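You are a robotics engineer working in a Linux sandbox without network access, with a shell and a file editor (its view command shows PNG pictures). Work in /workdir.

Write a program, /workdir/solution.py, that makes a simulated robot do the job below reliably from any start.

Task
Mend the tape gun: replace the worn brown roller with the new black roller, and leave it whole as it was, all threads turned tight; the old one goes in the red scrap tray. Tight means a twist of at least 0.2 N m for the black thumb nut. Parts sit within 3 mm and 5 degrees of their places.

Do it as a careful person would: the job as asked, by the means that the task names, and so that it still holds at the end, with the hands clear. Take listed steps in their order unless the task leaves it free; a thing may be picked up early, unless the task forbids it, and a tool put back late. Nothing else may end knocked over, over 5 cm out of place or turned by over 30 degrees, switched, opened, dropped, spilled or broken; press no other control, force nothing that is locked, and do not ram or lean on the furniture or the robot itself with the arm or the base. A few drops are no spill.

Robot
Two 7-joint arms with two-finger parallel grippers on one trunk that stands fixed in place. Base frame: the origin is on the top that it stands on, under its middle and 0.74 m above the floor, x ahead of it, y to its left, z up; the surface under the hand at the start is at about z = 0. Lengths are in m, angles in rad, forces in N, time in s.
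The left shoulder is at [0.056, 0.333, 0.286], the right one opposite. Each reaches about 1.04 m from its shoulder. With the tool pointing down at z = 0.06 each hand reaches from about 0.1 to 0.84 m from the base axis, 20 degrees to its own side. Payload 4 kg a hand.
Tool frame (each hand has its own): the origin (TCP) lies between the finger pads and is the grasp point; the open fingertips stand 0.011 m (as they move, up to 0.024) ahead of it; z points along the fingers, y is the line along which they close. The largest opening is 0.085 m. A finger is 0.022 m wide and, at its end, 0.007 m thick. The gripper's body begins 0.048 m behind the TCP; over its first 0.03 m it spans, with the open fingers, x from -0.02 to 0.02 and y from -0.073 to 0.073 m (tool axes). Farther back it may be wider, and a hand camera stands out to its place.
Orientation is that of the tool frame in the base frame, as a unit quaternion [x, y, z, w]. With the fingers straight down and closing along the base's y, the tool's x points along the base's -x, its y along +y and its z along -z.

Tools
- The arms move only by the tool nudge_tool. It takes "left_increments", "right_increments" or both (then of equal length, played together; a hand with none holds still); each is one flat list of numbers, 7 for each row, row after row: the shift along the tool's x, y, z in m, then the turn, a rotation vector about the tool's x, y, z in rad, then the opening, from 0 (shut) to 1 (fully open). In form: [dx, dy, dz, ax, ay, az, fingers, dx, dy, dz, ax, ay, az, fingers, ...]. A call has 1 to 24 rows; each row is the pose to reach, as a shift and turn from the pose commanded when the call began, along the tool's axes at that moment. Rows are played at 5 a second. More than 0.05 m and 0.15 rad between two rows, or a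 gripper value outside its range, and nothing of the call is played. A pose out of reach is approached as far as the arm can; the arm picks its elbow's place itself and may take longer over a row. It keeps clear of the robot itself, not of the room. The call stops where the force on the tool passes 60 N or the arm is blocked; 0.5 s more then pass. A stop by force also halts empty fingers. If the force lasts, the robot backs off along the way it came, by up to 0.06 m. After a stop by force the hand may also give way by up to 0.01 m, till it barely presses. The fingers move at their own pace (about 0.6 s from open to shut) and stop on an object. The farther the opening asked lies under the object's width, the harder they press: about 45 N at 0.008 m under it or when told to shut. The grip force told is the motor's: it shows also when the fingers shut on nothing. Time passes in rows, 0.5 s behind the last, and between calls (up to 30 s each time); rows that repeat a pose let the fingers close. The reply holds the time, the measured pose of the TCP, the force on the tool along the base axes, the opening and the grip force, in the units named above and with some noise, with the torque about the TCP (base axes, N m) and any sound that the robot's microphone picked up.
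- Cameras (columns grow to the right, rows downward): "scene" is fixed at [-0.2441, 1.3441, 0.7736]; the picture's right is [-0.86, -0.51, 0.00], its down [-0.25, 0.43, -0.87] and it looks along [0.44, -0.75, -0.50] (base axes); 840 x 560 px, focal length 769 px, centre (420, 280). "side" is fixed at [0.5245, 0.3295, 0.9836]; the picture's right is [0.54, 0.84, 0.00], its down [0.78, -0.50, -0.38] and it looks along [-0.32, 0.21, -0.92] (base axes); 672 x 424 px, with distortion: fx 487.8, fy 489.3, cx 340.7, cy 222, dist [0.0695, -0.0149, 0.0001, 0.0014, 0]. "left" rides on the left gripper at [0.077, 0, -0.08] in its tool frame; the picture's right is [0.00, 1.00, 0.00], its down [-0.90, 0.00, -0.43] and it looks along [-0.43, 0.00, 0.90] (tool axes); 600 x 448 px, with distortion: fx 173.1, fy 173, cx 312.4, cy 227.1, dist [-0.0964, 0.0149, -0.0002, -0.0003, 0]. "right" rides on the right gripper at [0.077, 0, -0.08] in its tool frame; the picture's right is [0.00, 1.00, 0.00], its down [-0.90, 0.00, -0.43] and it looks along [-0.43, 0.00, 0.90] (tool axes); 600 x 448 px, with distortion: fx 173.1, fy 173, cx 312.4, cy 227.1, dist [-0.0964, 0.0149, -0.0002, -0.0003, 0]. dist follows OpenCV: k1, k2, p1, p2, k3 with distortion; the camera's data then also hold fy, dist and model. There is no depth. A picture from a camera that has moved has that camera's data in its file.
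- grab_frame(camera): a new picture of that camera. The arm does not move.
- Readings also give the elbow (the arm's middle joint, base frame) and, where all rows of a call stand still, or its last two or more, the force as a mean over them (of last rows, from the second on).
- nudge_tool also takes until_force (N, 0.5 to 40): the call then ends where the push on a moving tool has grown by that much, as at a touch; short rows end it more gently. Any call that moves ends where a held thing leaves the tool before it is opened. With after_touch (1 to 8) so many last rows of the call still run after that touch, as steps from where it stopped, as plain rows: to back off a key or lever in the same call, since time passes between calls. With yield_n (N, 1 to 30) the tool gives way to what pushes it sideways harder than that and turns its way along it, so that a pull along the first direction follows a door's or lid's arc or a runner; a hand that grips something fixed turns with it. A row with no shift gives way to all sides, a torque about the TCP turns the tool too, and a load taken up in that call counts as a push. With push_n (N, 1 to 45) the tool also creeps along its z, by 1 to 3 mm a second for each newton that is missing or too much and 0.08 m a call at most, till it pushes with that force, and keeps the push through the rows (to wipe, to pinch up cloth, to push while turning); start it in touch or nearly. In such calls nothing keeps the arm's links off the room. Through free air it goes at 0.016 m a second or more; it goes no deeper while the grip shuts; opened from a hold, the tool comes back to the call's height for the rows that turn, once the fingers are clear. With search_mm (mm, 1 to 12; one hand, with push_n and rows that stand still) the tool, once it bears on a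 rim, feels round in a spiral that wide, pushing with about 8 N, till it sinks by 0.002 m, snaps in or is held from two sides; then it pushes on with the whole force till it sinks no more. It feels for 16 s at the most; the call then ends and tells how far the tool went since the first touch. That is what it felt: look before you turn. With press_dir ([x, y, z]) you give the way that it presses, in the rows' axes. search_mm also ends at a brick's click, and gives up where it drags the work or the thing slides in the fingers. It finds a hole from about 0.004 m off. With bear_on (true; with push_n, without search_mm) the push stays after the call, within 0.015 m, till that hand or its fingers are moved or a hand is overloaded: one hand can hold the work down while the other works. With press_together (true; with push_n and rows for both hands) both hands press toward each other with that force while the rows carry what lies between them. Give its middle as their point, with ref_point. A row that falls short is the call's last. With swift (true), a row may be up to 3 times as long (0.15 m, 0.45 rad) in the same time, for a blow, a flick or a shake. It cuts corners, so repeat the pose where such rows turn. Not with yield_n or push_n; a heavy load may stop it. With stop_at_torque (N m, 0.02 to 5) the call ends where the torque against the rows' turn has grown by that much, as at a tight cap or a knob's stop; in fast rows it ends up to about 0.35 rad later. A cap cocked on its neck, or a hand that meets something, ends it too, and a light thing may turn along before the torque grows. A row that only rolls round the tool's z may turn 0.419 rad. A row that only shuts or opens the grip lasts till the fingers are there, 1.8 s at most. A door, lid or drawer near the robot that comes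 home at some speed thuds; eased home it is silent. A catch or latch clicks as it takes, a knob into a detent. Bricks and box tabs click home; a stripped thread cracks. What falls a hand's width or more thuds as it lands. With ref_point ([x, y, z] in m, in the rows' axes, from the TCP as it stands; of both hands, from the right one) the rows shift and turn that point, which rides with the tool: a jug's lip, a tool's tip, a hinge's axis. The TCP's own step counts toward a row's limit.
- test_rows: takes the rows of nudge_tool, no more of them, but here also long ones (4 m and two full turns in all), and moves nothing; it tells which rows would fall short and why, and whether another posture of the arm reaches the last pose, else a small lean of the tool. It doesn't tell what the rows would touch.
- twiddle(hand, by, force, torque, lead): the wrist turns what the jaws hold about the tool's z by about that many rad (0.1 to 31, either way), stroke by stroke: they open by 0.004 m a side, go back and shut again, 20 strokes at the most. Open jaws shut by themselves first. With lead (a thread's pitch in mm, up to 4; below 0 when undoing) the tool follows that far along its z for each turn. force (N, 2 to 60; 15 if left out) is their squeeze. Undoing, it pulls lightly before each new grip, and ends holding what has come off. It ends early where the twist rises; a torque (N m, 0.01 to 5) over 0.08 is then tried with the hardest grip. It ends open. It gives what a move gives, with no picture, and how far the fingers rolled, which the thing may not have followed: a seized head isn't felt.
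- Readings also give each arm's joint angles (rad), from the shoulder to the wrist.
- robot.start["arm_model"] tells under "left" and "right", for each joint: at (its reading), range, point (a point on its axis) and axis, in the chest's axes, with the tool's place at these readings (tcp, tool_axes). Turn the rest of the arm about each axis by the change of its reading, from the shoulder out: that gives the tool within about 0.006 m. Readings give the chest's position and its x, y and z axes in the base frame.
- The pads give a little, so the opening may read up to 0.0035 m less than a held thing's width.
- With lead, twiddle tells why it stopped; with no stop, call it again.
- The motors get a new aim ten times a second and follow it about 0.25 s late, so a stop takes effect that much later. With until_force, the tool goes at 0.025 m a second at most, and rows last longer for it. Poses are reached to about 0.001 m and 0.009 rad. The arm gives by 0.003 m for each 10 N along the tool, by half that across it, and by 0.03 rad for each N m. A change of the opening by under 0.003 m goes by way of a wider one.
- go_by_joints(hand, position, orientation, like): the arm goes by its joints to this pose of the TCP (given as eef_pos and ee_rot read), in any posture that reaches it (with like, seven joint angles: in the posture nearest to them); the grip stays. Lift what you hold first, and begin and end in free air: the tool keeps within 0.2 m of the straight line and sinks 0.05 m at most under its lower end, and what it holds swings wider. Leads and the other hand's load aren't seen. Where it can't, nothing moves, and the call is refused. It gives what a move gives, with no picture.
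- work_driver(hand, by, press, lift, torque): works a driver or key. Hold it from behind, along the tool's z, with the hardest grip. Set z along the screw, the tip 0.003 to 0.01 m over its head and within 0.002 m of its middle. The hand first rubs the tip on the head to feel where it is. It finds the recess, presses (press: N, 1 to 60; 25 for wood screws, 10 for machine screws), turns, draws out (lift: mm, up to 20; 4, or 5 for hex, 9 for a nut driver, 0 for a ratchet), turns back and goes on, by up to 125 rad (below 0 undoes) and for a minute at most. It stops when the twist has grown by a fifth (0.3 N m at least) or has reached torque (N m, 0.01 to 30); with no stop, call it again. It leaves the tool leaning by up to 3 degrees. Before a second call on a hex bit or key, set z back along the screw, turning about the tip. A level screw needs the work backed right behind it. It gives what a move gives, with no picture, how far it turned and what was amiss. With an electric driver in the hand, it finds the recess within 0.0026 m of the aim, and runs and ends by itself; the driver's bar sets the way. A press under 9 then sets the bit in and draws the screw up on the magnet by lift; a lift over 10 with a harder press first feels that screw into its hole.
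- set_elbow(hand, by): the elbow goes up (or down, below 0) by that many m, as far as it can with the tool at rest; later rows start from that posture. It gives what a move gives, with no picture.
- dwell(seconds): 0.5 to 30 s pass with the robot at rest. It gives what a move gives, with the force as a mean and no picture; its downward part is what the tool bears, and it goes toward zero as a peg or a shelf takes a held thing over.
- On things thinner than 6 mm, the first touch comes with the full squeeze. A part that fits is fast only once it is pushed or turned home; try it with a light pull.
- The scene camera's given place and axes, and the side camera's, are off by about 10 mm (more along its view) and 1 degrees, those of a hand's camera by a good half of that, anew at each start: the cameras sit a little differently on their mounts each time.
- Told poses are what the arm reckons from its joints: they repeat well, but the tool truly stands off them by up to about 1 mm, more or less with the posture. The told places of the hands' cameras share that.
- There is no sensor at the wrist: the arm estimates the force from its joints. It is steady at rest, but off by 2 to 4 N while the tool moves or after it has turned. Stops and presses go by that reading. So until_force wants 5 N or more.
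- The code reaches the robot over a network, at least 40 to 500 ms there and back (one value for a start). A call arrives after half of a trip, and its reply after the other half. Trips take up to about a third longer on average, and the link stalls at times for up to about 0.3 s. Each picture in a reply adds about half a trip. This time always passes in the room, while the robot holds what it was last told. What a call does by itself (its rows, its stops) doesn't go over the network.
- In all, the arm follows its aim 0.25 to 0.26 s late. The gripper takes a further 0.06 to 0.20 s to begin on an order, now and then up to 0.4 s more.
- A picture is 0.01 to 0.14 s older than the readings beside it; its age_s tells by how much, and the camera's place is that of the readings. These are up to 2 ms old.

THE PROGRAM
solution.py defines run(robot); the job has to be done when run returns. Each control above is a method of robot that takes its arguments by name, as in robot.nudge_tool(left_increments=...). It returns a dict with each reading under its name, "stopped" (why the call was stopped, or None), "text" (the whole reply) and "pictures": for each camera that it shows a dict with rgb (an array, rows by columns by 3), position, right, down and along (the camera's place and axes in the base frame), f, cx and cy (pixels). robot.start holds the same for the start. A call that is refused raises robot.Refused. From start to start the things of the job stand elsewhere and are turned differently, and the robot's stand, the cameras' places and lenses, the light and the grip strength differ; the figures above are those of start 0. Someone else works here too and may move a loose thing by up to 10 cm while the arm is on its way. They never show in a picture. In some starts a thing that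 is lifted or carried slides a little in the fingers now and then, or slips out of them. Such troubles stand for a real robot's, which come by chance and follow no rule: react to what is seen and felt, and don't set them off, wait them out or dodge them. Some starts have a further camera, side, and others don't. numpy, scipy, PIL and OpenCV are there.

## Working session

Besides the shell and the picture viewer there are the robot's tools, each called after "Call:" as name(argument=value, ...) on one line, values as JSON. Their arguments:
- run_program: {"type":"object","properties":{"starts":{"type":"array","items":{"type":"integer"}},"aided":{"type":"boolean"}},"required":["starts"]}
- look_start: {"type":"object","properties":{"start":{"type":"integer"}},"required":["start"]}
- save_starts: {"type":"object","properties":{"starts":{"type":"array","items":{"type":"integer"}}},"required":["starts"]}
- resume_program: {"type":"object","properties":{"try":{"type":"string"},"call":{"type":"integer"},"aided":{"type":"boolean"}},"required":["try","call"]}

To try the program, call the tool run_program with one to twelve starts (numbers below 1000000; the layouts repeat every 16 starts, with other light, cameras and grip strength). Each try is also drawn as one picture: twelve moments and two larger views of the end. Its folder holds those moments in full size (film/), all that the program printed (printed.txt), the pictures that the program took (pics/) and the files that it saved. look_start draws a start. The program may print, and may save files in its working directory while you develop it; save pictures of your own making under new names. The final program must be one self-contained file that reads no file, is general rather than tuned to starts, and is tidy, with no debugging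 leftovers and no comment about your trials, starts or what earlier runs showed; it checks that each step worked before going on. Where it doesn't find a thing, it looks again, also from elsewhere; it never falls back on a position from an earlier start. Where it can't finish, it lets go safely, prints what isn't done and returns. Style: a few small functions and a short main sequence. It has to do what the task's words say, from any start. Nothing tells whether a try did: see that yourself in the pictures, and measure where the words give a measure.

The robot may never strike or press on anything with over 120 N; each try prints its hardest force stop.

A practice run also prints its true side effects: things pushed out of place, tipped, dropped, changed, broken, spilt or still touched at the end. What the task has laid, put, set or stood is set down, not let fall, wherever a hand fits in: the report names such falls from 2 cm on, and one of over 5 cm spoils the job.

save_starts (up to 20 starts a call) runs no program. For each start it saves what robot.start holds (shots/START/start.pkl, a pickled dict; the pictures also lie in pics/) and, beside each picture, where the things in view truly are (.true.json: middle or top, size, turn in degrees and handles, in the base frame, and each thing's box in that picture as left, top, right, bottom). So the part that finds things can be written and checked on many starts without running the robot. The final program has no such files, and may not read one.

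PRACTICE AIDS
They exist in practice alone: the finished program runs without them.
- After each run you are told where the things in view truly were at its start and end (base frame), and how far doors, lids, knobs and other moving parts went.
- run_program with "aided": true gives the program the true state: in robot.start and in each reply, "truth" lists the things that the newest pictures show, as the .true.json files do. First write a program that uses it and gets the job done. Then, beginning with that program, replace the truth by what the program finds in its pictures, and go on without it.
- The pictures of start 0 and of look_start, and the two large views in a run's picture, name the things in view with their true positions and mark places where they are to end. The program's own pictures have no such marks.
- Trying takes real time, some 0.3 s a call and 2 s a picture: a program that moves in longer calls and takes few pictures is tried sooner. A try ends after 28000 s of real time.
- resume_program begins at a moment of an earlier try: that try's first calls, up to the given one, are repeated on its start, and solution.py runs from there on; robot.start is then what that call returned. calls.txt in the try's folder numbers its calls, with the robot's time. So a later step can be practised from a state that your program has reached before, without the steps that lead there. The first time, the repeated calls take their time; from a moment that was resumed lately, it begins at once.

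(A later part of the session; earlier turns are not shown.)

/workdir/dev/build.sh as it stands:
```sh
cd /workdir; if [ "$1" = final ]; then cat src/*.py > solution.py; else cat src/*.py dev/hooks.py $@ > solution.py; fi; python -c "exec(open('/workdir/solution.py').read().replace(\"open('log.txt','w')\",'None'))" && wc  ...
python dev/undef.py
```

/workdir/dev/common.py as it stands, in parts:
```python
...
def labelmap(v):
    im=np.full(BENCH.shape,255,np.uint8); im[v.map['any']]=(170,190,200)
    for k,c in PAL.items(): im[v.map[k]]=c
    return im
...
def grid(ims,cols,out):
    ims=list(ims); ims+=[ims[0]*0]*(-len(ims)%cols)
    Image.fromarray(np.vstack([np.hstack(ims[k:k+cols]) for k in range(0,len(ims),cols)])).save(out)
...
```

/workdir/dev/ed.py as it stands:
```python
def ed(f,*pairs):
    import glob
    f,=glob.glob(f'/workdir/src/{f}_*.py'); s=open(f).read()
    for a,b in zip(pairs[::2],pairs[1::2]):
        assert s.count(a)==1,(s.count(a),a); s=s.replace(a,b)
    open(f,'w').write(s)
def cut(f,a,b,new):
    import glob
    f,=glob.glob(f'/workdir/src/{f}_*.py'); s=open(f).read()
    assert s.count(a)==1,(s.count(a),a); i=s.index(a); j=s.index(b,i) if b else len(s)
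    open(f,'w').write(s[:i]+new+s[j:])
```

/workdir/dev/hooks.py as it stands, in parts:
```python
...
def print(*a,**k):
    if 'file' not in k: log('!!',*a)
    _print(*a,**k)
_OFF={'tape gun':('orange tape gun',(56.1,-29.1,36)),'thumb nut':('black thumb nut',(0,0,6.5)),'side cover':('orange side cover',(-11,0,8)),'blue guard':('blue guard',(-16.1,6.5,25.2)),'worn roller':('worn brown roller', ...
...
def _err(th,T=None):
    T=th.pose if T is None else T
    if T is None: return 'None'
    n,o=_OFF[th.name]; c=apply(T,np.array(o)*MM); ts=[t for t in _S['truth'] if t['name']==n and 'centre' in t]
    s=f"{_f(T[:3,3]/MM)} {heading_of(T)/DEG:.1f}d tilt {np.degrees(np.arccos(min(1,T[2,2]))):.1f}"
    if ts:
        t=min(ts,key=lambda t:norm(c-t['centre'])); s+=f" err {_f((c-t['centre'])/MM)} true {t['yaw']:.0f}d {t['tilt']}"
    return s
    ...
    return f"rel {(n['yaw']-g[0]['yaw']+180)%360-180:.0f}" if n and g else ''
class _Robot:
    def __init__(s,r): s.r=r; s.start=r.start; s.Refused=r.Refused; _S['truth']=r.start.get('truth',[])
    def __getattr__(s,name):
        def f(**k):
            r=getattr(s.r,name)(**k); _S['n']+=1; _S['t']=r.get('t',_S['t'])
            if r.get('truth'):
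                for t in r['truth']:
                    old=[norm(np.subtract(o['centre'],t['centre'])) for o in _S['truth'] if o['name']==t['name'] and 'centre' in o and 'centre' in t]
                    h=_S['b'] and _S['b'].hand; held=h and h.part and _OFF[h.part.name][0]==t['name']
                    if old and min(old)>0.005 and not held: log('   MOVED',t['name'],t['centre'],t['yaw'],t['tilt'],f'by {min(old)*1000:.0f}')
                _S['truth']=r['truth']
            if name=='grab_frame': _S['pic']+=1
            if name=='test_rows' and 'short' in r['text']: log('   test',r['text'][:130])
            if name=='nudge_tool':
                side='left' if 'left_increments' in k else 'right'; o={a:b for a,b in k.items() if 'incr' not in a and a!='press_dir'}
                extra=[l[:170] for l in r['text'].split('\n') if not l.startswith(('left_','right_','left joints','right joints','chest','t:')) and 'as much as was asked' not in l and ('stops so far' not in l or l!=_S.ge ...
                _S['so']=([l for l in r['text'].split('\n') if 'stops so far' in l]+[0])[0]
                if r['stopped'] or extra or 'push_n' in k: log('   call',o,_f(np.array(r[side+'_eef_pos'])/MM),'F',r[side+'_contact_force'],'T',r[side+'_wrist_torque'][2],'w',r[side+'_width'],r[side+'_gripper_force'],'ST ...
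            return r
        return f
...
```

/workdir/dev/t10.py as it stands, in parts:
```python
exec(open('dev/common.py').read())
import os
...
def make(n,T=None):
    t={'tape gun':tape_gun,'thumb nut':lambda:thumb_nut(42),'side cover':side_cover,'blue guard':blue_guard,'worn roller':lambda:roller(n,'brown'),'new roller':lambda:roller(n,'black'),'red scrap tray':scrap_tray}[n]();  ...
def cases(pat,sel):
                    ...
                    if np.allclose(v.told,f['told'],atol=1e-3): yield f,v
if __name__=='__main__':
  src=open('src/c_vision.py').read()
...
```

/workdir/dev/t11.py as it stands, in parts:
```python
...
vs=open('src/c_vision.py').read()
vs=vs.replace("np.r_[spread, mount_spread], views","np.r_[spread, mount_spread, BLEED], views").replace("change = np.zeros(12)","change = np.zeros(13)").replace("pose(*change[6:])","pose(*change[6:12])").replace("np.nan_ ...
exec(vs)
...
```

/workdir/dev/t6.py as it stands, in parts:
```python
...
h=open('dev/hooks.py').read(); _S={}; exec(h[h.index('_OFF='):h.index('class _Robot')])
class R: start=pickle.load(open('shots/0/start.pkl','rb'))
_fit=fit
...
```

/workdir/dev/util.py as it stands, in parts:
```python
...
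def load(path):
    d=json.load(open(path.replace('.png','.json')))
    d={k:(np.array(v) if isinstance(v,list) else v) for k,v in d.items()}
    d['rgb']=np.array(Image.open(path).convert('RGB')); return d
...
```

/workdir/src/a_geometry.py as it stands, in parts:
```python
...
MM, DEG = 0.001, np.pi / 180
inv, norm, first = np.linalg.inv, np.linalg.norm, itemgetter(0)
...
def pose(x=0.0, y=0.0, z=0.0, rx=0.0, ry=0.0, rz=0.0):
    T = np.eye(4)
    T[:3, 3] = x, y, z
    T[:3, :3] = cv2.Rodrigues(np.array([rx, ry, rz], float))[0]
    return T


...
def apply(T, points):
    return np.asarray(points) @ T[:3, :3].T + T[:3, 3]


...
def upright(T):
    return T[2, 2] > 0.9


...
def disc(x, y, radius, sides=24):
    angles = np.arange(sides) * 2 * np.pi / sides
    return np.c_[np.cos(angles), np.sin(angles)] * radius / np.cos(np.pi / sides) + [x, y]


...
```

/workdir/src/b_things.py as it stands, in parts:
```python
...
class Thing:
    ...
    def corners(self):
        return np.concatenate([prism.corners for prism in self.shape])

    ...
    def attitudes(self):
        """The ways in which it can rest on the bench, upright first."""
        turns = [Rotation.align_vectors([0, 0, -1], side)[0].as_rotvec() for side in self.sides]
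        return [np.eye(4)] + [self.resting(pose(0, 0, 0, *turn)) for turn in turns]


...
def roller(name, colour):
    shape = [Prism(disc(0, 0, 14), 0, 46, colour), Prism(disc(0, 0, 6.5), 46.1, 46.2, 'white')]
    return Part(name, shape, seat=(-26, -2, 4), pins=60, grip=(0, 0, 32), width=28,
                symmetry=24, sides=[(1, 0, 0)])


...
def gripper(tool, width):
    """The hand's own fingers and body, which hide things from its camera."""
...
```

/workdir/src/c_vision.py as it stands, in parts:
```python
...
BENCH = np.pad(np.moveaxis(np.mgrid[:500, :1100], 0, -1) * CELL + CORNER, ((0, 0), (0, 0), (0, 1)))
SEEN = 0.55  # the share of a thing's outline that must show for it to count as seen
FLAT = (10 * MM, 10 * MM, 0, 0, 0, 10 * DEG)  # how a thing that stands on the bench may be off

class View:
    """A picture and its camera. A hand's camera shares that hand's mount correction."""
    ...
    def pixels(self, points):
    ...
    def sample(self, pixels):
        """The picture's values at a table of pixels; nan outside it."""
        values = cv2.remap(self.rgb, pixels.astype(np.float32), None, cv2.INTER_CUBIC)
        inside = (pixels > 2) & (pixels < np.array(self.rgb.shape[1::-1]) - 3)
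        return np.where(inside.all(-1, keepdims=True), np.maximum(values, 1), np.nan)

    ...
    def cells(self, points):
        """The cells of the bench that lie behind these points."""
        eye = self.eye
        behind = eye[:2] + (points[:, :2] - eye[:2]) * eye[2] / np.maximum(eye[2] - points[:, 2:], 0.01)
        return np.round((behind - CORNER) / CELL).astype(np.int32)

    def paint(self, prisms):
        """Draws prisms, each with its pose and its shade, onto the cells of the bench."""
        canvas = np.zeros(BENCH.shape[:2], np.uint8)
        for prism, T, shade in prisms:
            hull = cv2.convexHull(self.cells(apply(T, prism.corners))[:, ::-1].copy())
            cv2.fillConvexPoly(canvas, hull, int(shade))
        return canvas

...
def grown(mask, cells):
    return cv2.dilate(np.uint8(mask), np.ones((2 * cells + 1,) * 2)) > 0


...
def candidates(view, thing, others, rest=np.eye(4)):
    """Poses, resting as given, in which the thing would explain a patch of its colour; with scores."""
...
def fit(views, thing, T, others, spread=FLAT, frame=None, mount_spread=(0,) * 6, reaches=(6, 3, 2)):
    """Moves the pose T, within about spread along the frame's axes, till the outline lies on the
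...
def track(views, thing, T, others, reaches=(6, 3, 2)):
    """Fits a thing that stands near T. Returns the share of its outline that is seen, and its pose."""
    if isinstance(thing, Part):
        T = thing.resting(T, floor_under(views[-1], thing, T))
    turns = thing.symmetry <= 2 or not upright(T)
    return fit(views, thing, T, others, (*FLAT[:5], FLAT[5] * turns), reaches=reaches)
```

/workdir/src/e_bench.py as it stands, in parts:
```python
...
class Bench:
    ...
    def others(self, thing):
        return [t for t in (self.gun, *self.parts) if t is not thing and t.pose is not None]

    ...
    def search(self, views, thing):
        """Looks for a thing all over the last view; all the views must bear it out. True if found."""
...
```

```bash
cd /workdir && python - <<'E'
exec(open('dev/ed.py').read())
ed('c',"np.r_[spread, mount_spread], views","np.r_[spread, mount_spread, BLEED], views",
"change = np.zeros(12)","change = np.zeros(len(spread))","pose(*change[6:])","pose(*change[6:12])",
"np.nan_to_num(np.concatenate(off), nan=9)","np.nan_to_num(np.concatenate(off) + BLEED * values[-1], nan=9)",
"FLAT = (10","BLEED = 0.5  # pixels by which all of a thing's edges may show too far in or out\nFLAT = (10")
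ed('b',"disc(0, 0, 14), 0, 46","disc(0, 0, 13.85), 0, 46")
E
cat > dev/t12.py <<'E'
src=open('dev/t10.py').read(); __name__='x'; exec(src)
n=[0]
def sel(f):
    n[0]+=1
    return f['spread'][1]==FLAT[1] and f['share']>0.55 and not f['calib'] and (f['name']!='tape gun' or (n[0]%25==0 and f['others'])) and f['tool'][2,3]<0.2 and upright(f['T'])
C=list(cases('runs/021_start*',sel))
for BLEED in (1e-4,0.5):
    R={}
    for f,v in C:
        th=make(f['name'])
        s,T=fit([v],th,f['T0'],[make(*o) for o in f['others']],f['spread'])
        e=((apply(T,f['o'])-f['true'])@f['tool'][:3,:3])[[0,1]]/MM
        if norm(e)<5: R.setdefault(f['name'],[]).append([*e,s])
    for k,v in R.items(): print(BLEED,k,len(v),np.round(np.mean(v,0),2),np.round(np.std(v,0),2))
E
time python dev/t12.py
```

```text
0.0001 tape gun 35 [0.25 0.16 0.97] [0.6  0.64 0.04]
0.0001 thumb nut 50 [ 0.52 -0.04  1.  ] [0.64 0.54 0.  ]
0.0001 side cover 27 [0.18 0.1  0.96] [0.68 0.44 0.03]
0.0001 blue guard 23 [ 0.48 -0.1   0.9 ] [0.41 0.53 0.03]
0.0001 worn roller 8 [ 0.61 -0.16  0.93] [0.72 0.37 0.05]
0.0001 new roller 16 [0.51 0.2  1.  ] [0.44 0.62 0.01]
0.5 tape gun 35 [0.22 0.14 0.97] [0.63 0.66 0.04]
0.5 thumb nut 50 [ 0.51 -0.05  1.  ] [0.63 0.54 0.01]
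0.5 side cover 27 [0.29 0.07 0.98] [0.66 0.44 0.02]
0.5 blue guard 23 [ 0.48 -0.1   0.9 ] [0.41 0.54 0.02]
0.5 worn roller 8 [ 0.63 -0.18  0.93] [0.72 0.36 0.04]
0.5 new roller 16 [0.59 0.21 1.  ] [0.46 0.63 0.01]
real	0m11.498s
user	0m10.939s
sys	0m0.261s
```

```bash
cd /workdir && cat > dev/t13.py <<'E'
# replay the saved part searches with the current code
exec(open('dev/common.py').read())
h=open('dev/hooks.py').read(); _S={}; exec(h[h.index('_OFF='):h.index('class _Robot')])
class R: start=pickle.load(open('shots/0/start.pkl','rb'))
def setup(s):
    b=Bench(R); b.gun.pose=s['gun']
    for p,(T,m) in zip(b.parts,s['parts']): p.pose,p.mounted=T,m
    th=b.parts[s['index']]; th.pose=None; _S['truth']=s['truth']
    views=[View(dict(v,rgb=cv2.imdecode(v['png'],1)),v['mount'],[gripper(v['tool'],s['width'])]) for v in s['views']]
    return b,th,views
if __name__=='__main__':
  for d in sorted(glob.glob(sys.argv[1])):
    for i,s in enumerate(pickle.load(open(d+'/search.pkl','rb'))):
        b,th,views=setup(s); ok=b.search(views,th)
        ts=[t for t in s['truth'] if t['name']==_OFF[th.name][0]]
        print(d[5:],i,s['pic'],th.name,_err(th) if ok else ('-',[(t['centre'],t['tilt']) for t in ts]))
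E
time python dev/t13.py 'runs/023_start*' | cut -c1-150
```

```text
023_start21 0 128 new roller (343.3 391.8 0.0) 0.0d tilt 0.0 err (0.3 -0.2 0.0) true -18d 0
023_start21 1 132 new roller (292.9 376.7 0.0) 0.0d tilt 0.0 err (-0.1 -0.3 0.0) true -12d 0
023_start22 0 120 new roller (473.8 466.6 0.0) 0.0d tilt 0.0 err (0.8 0.6 0.0) true -71d 0
023_start25 0 116 new roller (186.7 265.3 0.0) 0.0d tilt 0.0 err (-1.3 1.3 0.0) true 147d 0
023_start29 0 116 new roller (322.0 404.7 0.0) 0.0d tilt 0.0 err (-1.0 -0.3 0.0) true -39d 0
023_start29 1 120 new roller (371.8 430.7 0.0) 0.0d tilt 0.0 err (-1.2 -0.3 0.0) true -29d 0
023_start30 0 122 new roller (157.7 451.7 0.0) 0.0d tilt 0.0 err (0.7 2.7 0.0) true -56d 0
023_start30 1 123 new roller ('-', [([0.157, 0.449, 0.023], 0)])
023_start30 2 124 new roller (158.1 450.2 0.0) 0.0d tilt 0.0 err (1.1 1.2 0.0) true -56d 0
023_start32 0 57 thumb nut ('-', [([0.179, 0.523, 0.012], 90), ([0.251, 0.479, 0.065], 0)])
023_start32 1 58 thumb nut ('-', [([0.179, 0.523, 0.012], 90), ([0.251, 0.479, 0.065], 0)])
023_start32 2 59 thumb nut (773.9 423.7 13.0) 150.3d tilt 90.0 err (517.3 -52.1 -52.0) true 11d 0
023_start32 3 60 thumb nut (508.9 415.6 17.0) -1.0d tilt 90.0 err (264.4 -63.5 -48.0) true 11d 0
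023_start32 4 69 thumb nut ('-', [([0.179, 0.523, 0.012], 90), ([0.251, 0.479, 0.065], 0)])
023_start32 5 70 thumb nut ('-', [([0.179, 0.523, 0.012], 90), ([0.251, 0.479, 0.065], 0)])
023_start33 0 51 thumb nut (227.6 215.9 0.0) 15.0d tilt 0.0 err (-0.4 0.9 -0.5) true -33d 0
023_start33 1 106 side cover (220.3 259.2 0.0) 28.0d tilt 0.0 err (-0.4 1.0 -2.0) true 28d 5
023_start33 2 141 blue guard (288.4 -165.6 8.4) 65.4d tilt 90.0 err (-0.0 0.0 -0.5) true 16d 90
023_start33 3 157 new roller (276.9 474.6 4.0) 0.0d tilt 0.0 err (-1.1 0.6 0.0) true -134d 0
023_start33 4 167 blue guard ('-', [([0.291, 0.228, 0.028], 5)])
023_start33 5 168 blue guard ('-', [([0.291, 0.228, 0.028], 5)])
023_start33 6 169 blue guard ('-', [([0.291, 0.228, 0.028], 5)])
023_start33 7 170 blue guard ('-', [([0.291, 0.228, 0.028], 5)])
023_start33 8 171 blue guard ('-', [([0.291, 0.228, 0.028], 5)])
023_start33 9 172 blue guard ('-', [([0.291, 0.228, 0.028], 5)])
023_start35 0 51 thumb nut (170.7 162.7 0.0) 15.0d tilt 0.0 err (-1.3 -0.3 -0.5) true -17d 0
023_start35 1 104 thumb nut (89.8 205.6 0.0) 15.0d tilt 0.0 err (0.8 0.6 -0.5) true 74d 180
023_start35 2 127 blue guard ('-', [([0.231, 0.168, 0.028], 5)])
023_start35 3 128 blue guard ('-', [([0.231, 0.168, 0.028], 5)])
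023_start35 4 129 blue guard ('-', [([0.231, 0.168, 0.028], 5)])
023_start35 5 130 blue guard ('-', [([0.231, 0.168, 0.028], 5)])
023_start35 6 131 blue guard ('-', [([0.231, 0.168, 0.028], 5)])
023_start35 7 132 blue guard ('-', [([0.231, 0.168, 0.028], 5)])
023_start40 0 57 thumb nut (57.7 75.5 0.0) 15.0d tilt 0.0 err (-1.3 -0.5 -0.5) true 73d 0
023_start40 1 104 thumb nut (356.1 259.1 0.0) 15.0d tilt 0.0 err (-1.9 -0.9 -0.5) true -67d 0
023_start40 2 119 side cover (410.1 158.1 0.0) 34.2d tilt 0.0 err (-2.0 -0.1 0.0) true 34d 0
023_start40 3 134 blue guard ('-', [([0.222, 0.237, 0.028], 4)])
023_start40 4 135 blue guard ('-', [([0.222, 0.237, 0.028], 4)])
023_start40 5 136 blue guard ('-', [([0.222, 0.237, 0.028], 4)])
023_start40 6 137 blue guard ('-', [([0.222, 0.237, 0.028], 4)])
023_start40 7 138 blue guard ('-', [([0.222, 0.237, 0.028], 4)])
023_start40 8 139 blue guard (231.0 222.7 4.0) -29.8d tilt 0.0 err (-1.7 -0.7 1.2) true -31d 4
023_start43 0 51 thumb nut (92.1 -79.7 0.0) 15.0d tilt 0.0 err (0.1 0.3 -0.5) true 29d 0
023_start43 1 98 thumb nut (246.1 35.1 0.0) 15.0d tilt 0.0 err (1.1 0.1 -0.5) true -96d 0
023_start43 2 113 side cover (221.0 34.9 0.0) 53.7d tilt 0.0 err (0.5 0.1 -3.0) true 54d 5
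023_start43 3 128 blue guard ('-', [([0.113, 0.098, 0.025], 0)])
023_start43 4 129 blue guard ('-', [([0.113, 0.098, 0.025], 0)])
023_start43 5 130 blue guard ('-', [([0.113, 0.098, 0.025], 0)])
023_start43 6 131 blue guard ('-', [([0.113, 0.098, 0.025], 0)])
023_start43 7 132 blue guard ('-', [([0.113, 0.098, 0.025], 0)])
023_start43 8 133 blue guard (126.4 88.1 0.0) -14.0d tilt 0.0 err (-0.6 0.3 0.2) true -14d 0
023_start43 9 149 new roller (188.6 245.0 0.0) 0.0d tilt 0.0 err (-0.4 1.0 0.0) true -141d 0
023_start43 10 153 new roller (191.8 224.3 14.0) -93.8d tilt 90.0 err (0.3 0.4 -0.0) true 176d 90
023_start43 11 172 blue guard ('-', [([0.206, -0.011, 0.025], 0)])
023_start43 12 173 blue guard ('-', [([0.206, -0.011, 0.025], 0)])
023_start43 13 174 blue guard ('-', [([0.206, -0.011, 0.025], 0)])
023_start43 14 175 blue guard ('-', [([0.206, -0.011, 0.025], 0)])
023_start43 15 176 blue guard ('-', [([0.206, -0.011, 0.025], 0)])
023_start43 16 177 blue guard ('-', [([0.206, -0.011, 0.025], 0)])
023_start44 0 51 thumb nut (334.3 396.1 0.0) 15.0d tilt 0.0 err (74.3 122.1 -4.5) true -149d 0
023_start44 1 52 thumb nut (334.3 396.4 0.0) 15.0d tilt 0.0 err (74.3 122.4 -4.5) true -149d 0
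023_start44 2 53 thumb nut (334.1 395.5 0.0) 15.0d tilt 0.0 err (74.1 121.5 -4.5) true -149d 0
023_start44 3 54 thumb nut (333.9 395.3 0.0) 15.0d tilt 0.0 err (73.9 121.3 -4.5) true -149d 0
023_start47 0 51 thumb nut (406.8 429.3 0.0) 15.0d tilt 0.0 err (140.8 273.3 -58.5) true 18d 0
023_start47 1 57 thumb nut (406.9 429.4 0.0) 15.0d tilt 0.0 err (140.9 273.4 -58.5) true 18d 0
023_start47 2 63 thumb nut (406.9 429.7 0.0) 15.0d tilt 0.0 err (140.9 273.7 -58.5) true 18d 0
023_start47 3 69 thumb nut (406.8 429.5 0.0) 15.0d tilt 0.0 err (140.8 273.5 -58.5) true 18d 0
023_start47 4 75 thumb nut (407.0 429.7 0.0) 15.0d tilt 0.0 err (141.0 273.7 -58.5) true 18d 0
real	0m39.621s
user	0m39.628s
sys	0m0.496s
```

```bash
cd /workdir && cat > dev/t14.py <<'E'
src=open('dev/t13.py').read(); __name__='x'; exec(src)
ims=[]
for a in sys.argv[2:]:
    r,i=a.split(':'); n,st=r.split('_')
    s=pickle.load(open(f'runs/{int(n):03d}_start{st}/search.pkl','rb'))[int(i)]
    b,th,views=setup(s); ok=b.search(views,th); v=views[-1]
    im=v.lens['rgb'].copy()
    if ok: cv2.circle(im,tuple(v.pixels(th.pose[:3,3]).astype(int)),14,(255,0,0),1)
    for t in s['truth']:
        if t['name']==_OFF[th.name][0]: cv2.circle(im,tuple(v.pixels(np.array(t['centre'])).astype(int)),28,(0,255,0),1)
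    im=cv2.resize(im[40:340,110:510],(600,450),interpolation=cv2.INTER_CUBIC); cv2.putText(im,a,(3,14),0,0.5,(255,255,0)); ims.append(im)
    th.pose=None
    for rest in th.attitudes():
        for sc,T in candidates(v,th,b.others(th),rest):
            sh,U=track(views,th,T,b.others(th),(10,5,3,2)); print(a,f'{sc:.2f} {sh:.2f}',_err(th,U))
grid(ims,int(sys.argv[1]),'v/a.png')
E
python dev/t14.py 3 23_32:2 23_32:3 23_47:0 23_43:3 23_43:11 23_35:2
```

```text
23_32:2 0.47 0.68 (384.3 750.4 0.0) 15.0d tilt 0.0 err (205.3 227.4 -5.5) true -83d 90
23_32:2 0.47 0.68 (384.3 750.4 0.0) 30.0d tilt 0.0 err (205.3 227.4 -5.5) true -83d 90
23_32:2 0.51 0.64 (767.3 426.0 4.0) 15.0d tilt 0.0 err (516.3 -53.0 -54.5) true 11d 0
23_32:2 0.51 0.64 (767.3 426.0 4.0) 30.0d tilt 0.0 err (516.3 -53.0 -54.5) true 11d 0
23_32:2 0.54 0.80 (770.2 428.3 17.0) 161.8d tilt 90.0 err (513.1 -48.7 -48.0) true 11d 0
23_32:2 0.55 0.82 (773.9 423.7 13.0) 150.3d tilt 90.0 err (517.3 -52.1 -52.0) true 11d 0
23_32:3 0.74 0.75 (384.6 750.0 0.0) 15.0d tilt 0.0 err (205.6 227.0 -5.5) true -83d 90
23_32:3 0.74 0.75 (384.6 750.0 0.0) 30.0d tilt 0.0 err (205.6 227.0 -5.5) true -83d 90
23_32:3 0.54 0.69 (517.4 415.1 4.0) 15.0d tilt 0.0 err (266.4 -63.9 -54.5) true 11d 0
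23_32:3 0.54 0.69 (517.4 415.1 4.0) 30.0d tilt 0.0 err (266.4 -63.9 -54.5) true 11d 0
23_32:3 0.45 0.36 (722.5 556.6 4.0) 15.0d tilt 0.0 err (471.5 77.6 -54.5) true 11d 0
23_32:3 0.45 0.36 (722.5 556.6 4.0) 30.0d tilt 0.0 err (471.5 77.6 -54.5) true 11d 0
23_32:3 0.68 0.64 (384.5 736.2 13.0) 86.6d tilt 90.0 err (133.9 263.7 -52.0) true 11d 0
23_32:3 0.68 0.73 (384.9 750.2 13.0) -90.2d tilt 90.0 err (133.9 264.7 -52.0) true 11d 0
23_32:3 0.60 0.82 (523.6 412.7 17.0) 168.5d tilt 90.0 err (266.2 -65.0 -48.0) true 11d 0
23_32:3 0.60 0.95 (508.9 415.6 17.0) -1.0d tilt 90.0 err (264.4 -63.5 -48.0) true 11d 0
23_47:0 0.59 0.81 (406.8 429.3 0.0) 15.0d tilt 0.0 err (140.8 273.3 -58.5) true 18d 0
23_47:0 0.59 0.81 (406.8 429.3 0.0) 30.0d tilt 0.0 err (140.8 273.3 -58.5) true 18d 0
23_47:0 0.50 0.48 (501.0 134.4 4.0) 15.0d tilt 0.0 err (235.0 -21.6 -54.5) true 18d 0
23_47:0 0.50 0.48 (501.0 134.4 4.0) 30.0d tilt 0.0 err (235.0 -21.6 -54.5) true 18d 0
23_47:0 0.60 0.69 (404.9 422.1 13.0) 75.0d tilt 90.0 err (140.6 272.4 -52.0) true 18d 0
23_47:0 0.60 0.76 (406.6 419.6 13.0) 91.0d tilt 90.0 err (140.5 270.1 -52.0) true 18d 0
23_47:0 0.51 0.84 (504.1 132.9 17.0) 156.7d tilt 90.0 err (232.2 -20.6 -48.0) true 18d 0
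23_47:0 0.51 0.72 (489.2 140.5 17.0) -32.0d tilt 90.0 err (228.7 -19.0 -48.0) true 18d 0
```

View /workdir/v/a.png

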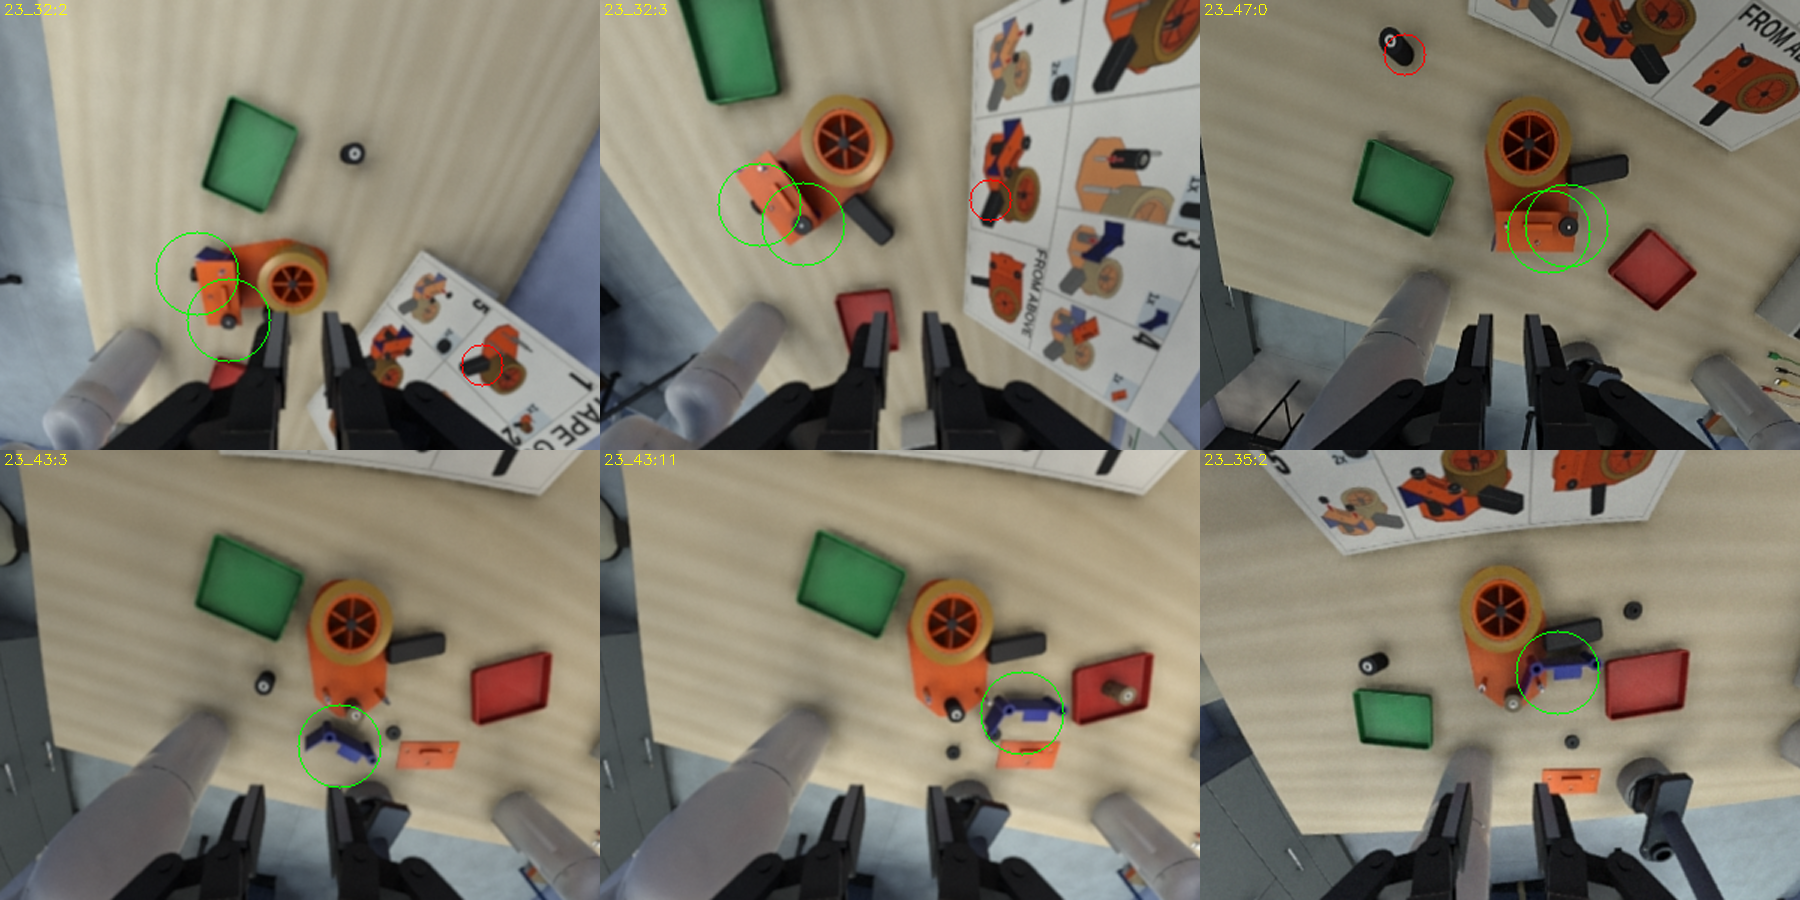

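```bash
cd /workdir && cat > dev/t15.py <<'E'
src=open('dev/t13.py').read(); __name__='x'; exec(src)
ims=[]
for a in sys.argv[2:]:
    r,i=a.split(':'); n,st=r.split('_')
    s=pickle.load(open(f'runs/{int(n):03d}_start{st}/search.pkl','rb'))[int(i)]
    b,th,views=setup(s); v=views[-1]
    t=[t for t in s['truth'] if t['name']==_OFF[th.name][0]][0]
    c=v.cells(np.array([t['centre']]))[0]; w=(slice(c[0]-50,c[0]+50),slice(c[1]-50,c[1]+50))
    rgb=np.clip(np.nan_to_num(v.sample(v.pixels(BENCH[w]))),0,255).astype(np.uint8)
    L=labelmap(v)[w]
    hidden = v.paint((prism, other.pose, 1) for other in b.others(th) + v.blinds for prism in other.shape if prism.colour == th.colour or other.pose[2, 3] + prism.corners[-1, 2] > 0.03)
    L[grown(hidden,2)[w]]//=2
    ims+=[cv2.resize(x,None,fx=3,fy=3,interpolation=0) for x in (rgb,L)]
    hsv=cv2.cvtColor(np.float32(rgb),cv2.COLOR_RGB2HSV); m=(rgb[...,2].astype(int)-rgb[...,1]>12)
    print(a,np.percentile(hsv[m],[10,50,90],axis=0).round(2).tolist())
grid(ims,int(sys.argv[1]),'v/a.png')
E
python dev/t15.py 4 23_43:3 23_43:11 23_35:2 23_40:3
```

```text
23_43:3 [[232.76, 0.2, 53.0], [240.0, 0.41, 103.0], [252.0, 0.54, 174.0]]
23_43:11 [[237.62, 0.22, 59.0], [244.47, 0.42, 91.0], [256.46, 0.54, 168.0]]
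23_35:2 [[234.79, 0.27, 56.0], [245.45, 0.48, 111.0], [324.49, 0.64, 166.0]]
23_40:3 [[236.21, 0.24, 80.0], [243.06, 0.5, 116.0], [315.16, 0.61, 157.0]]
```

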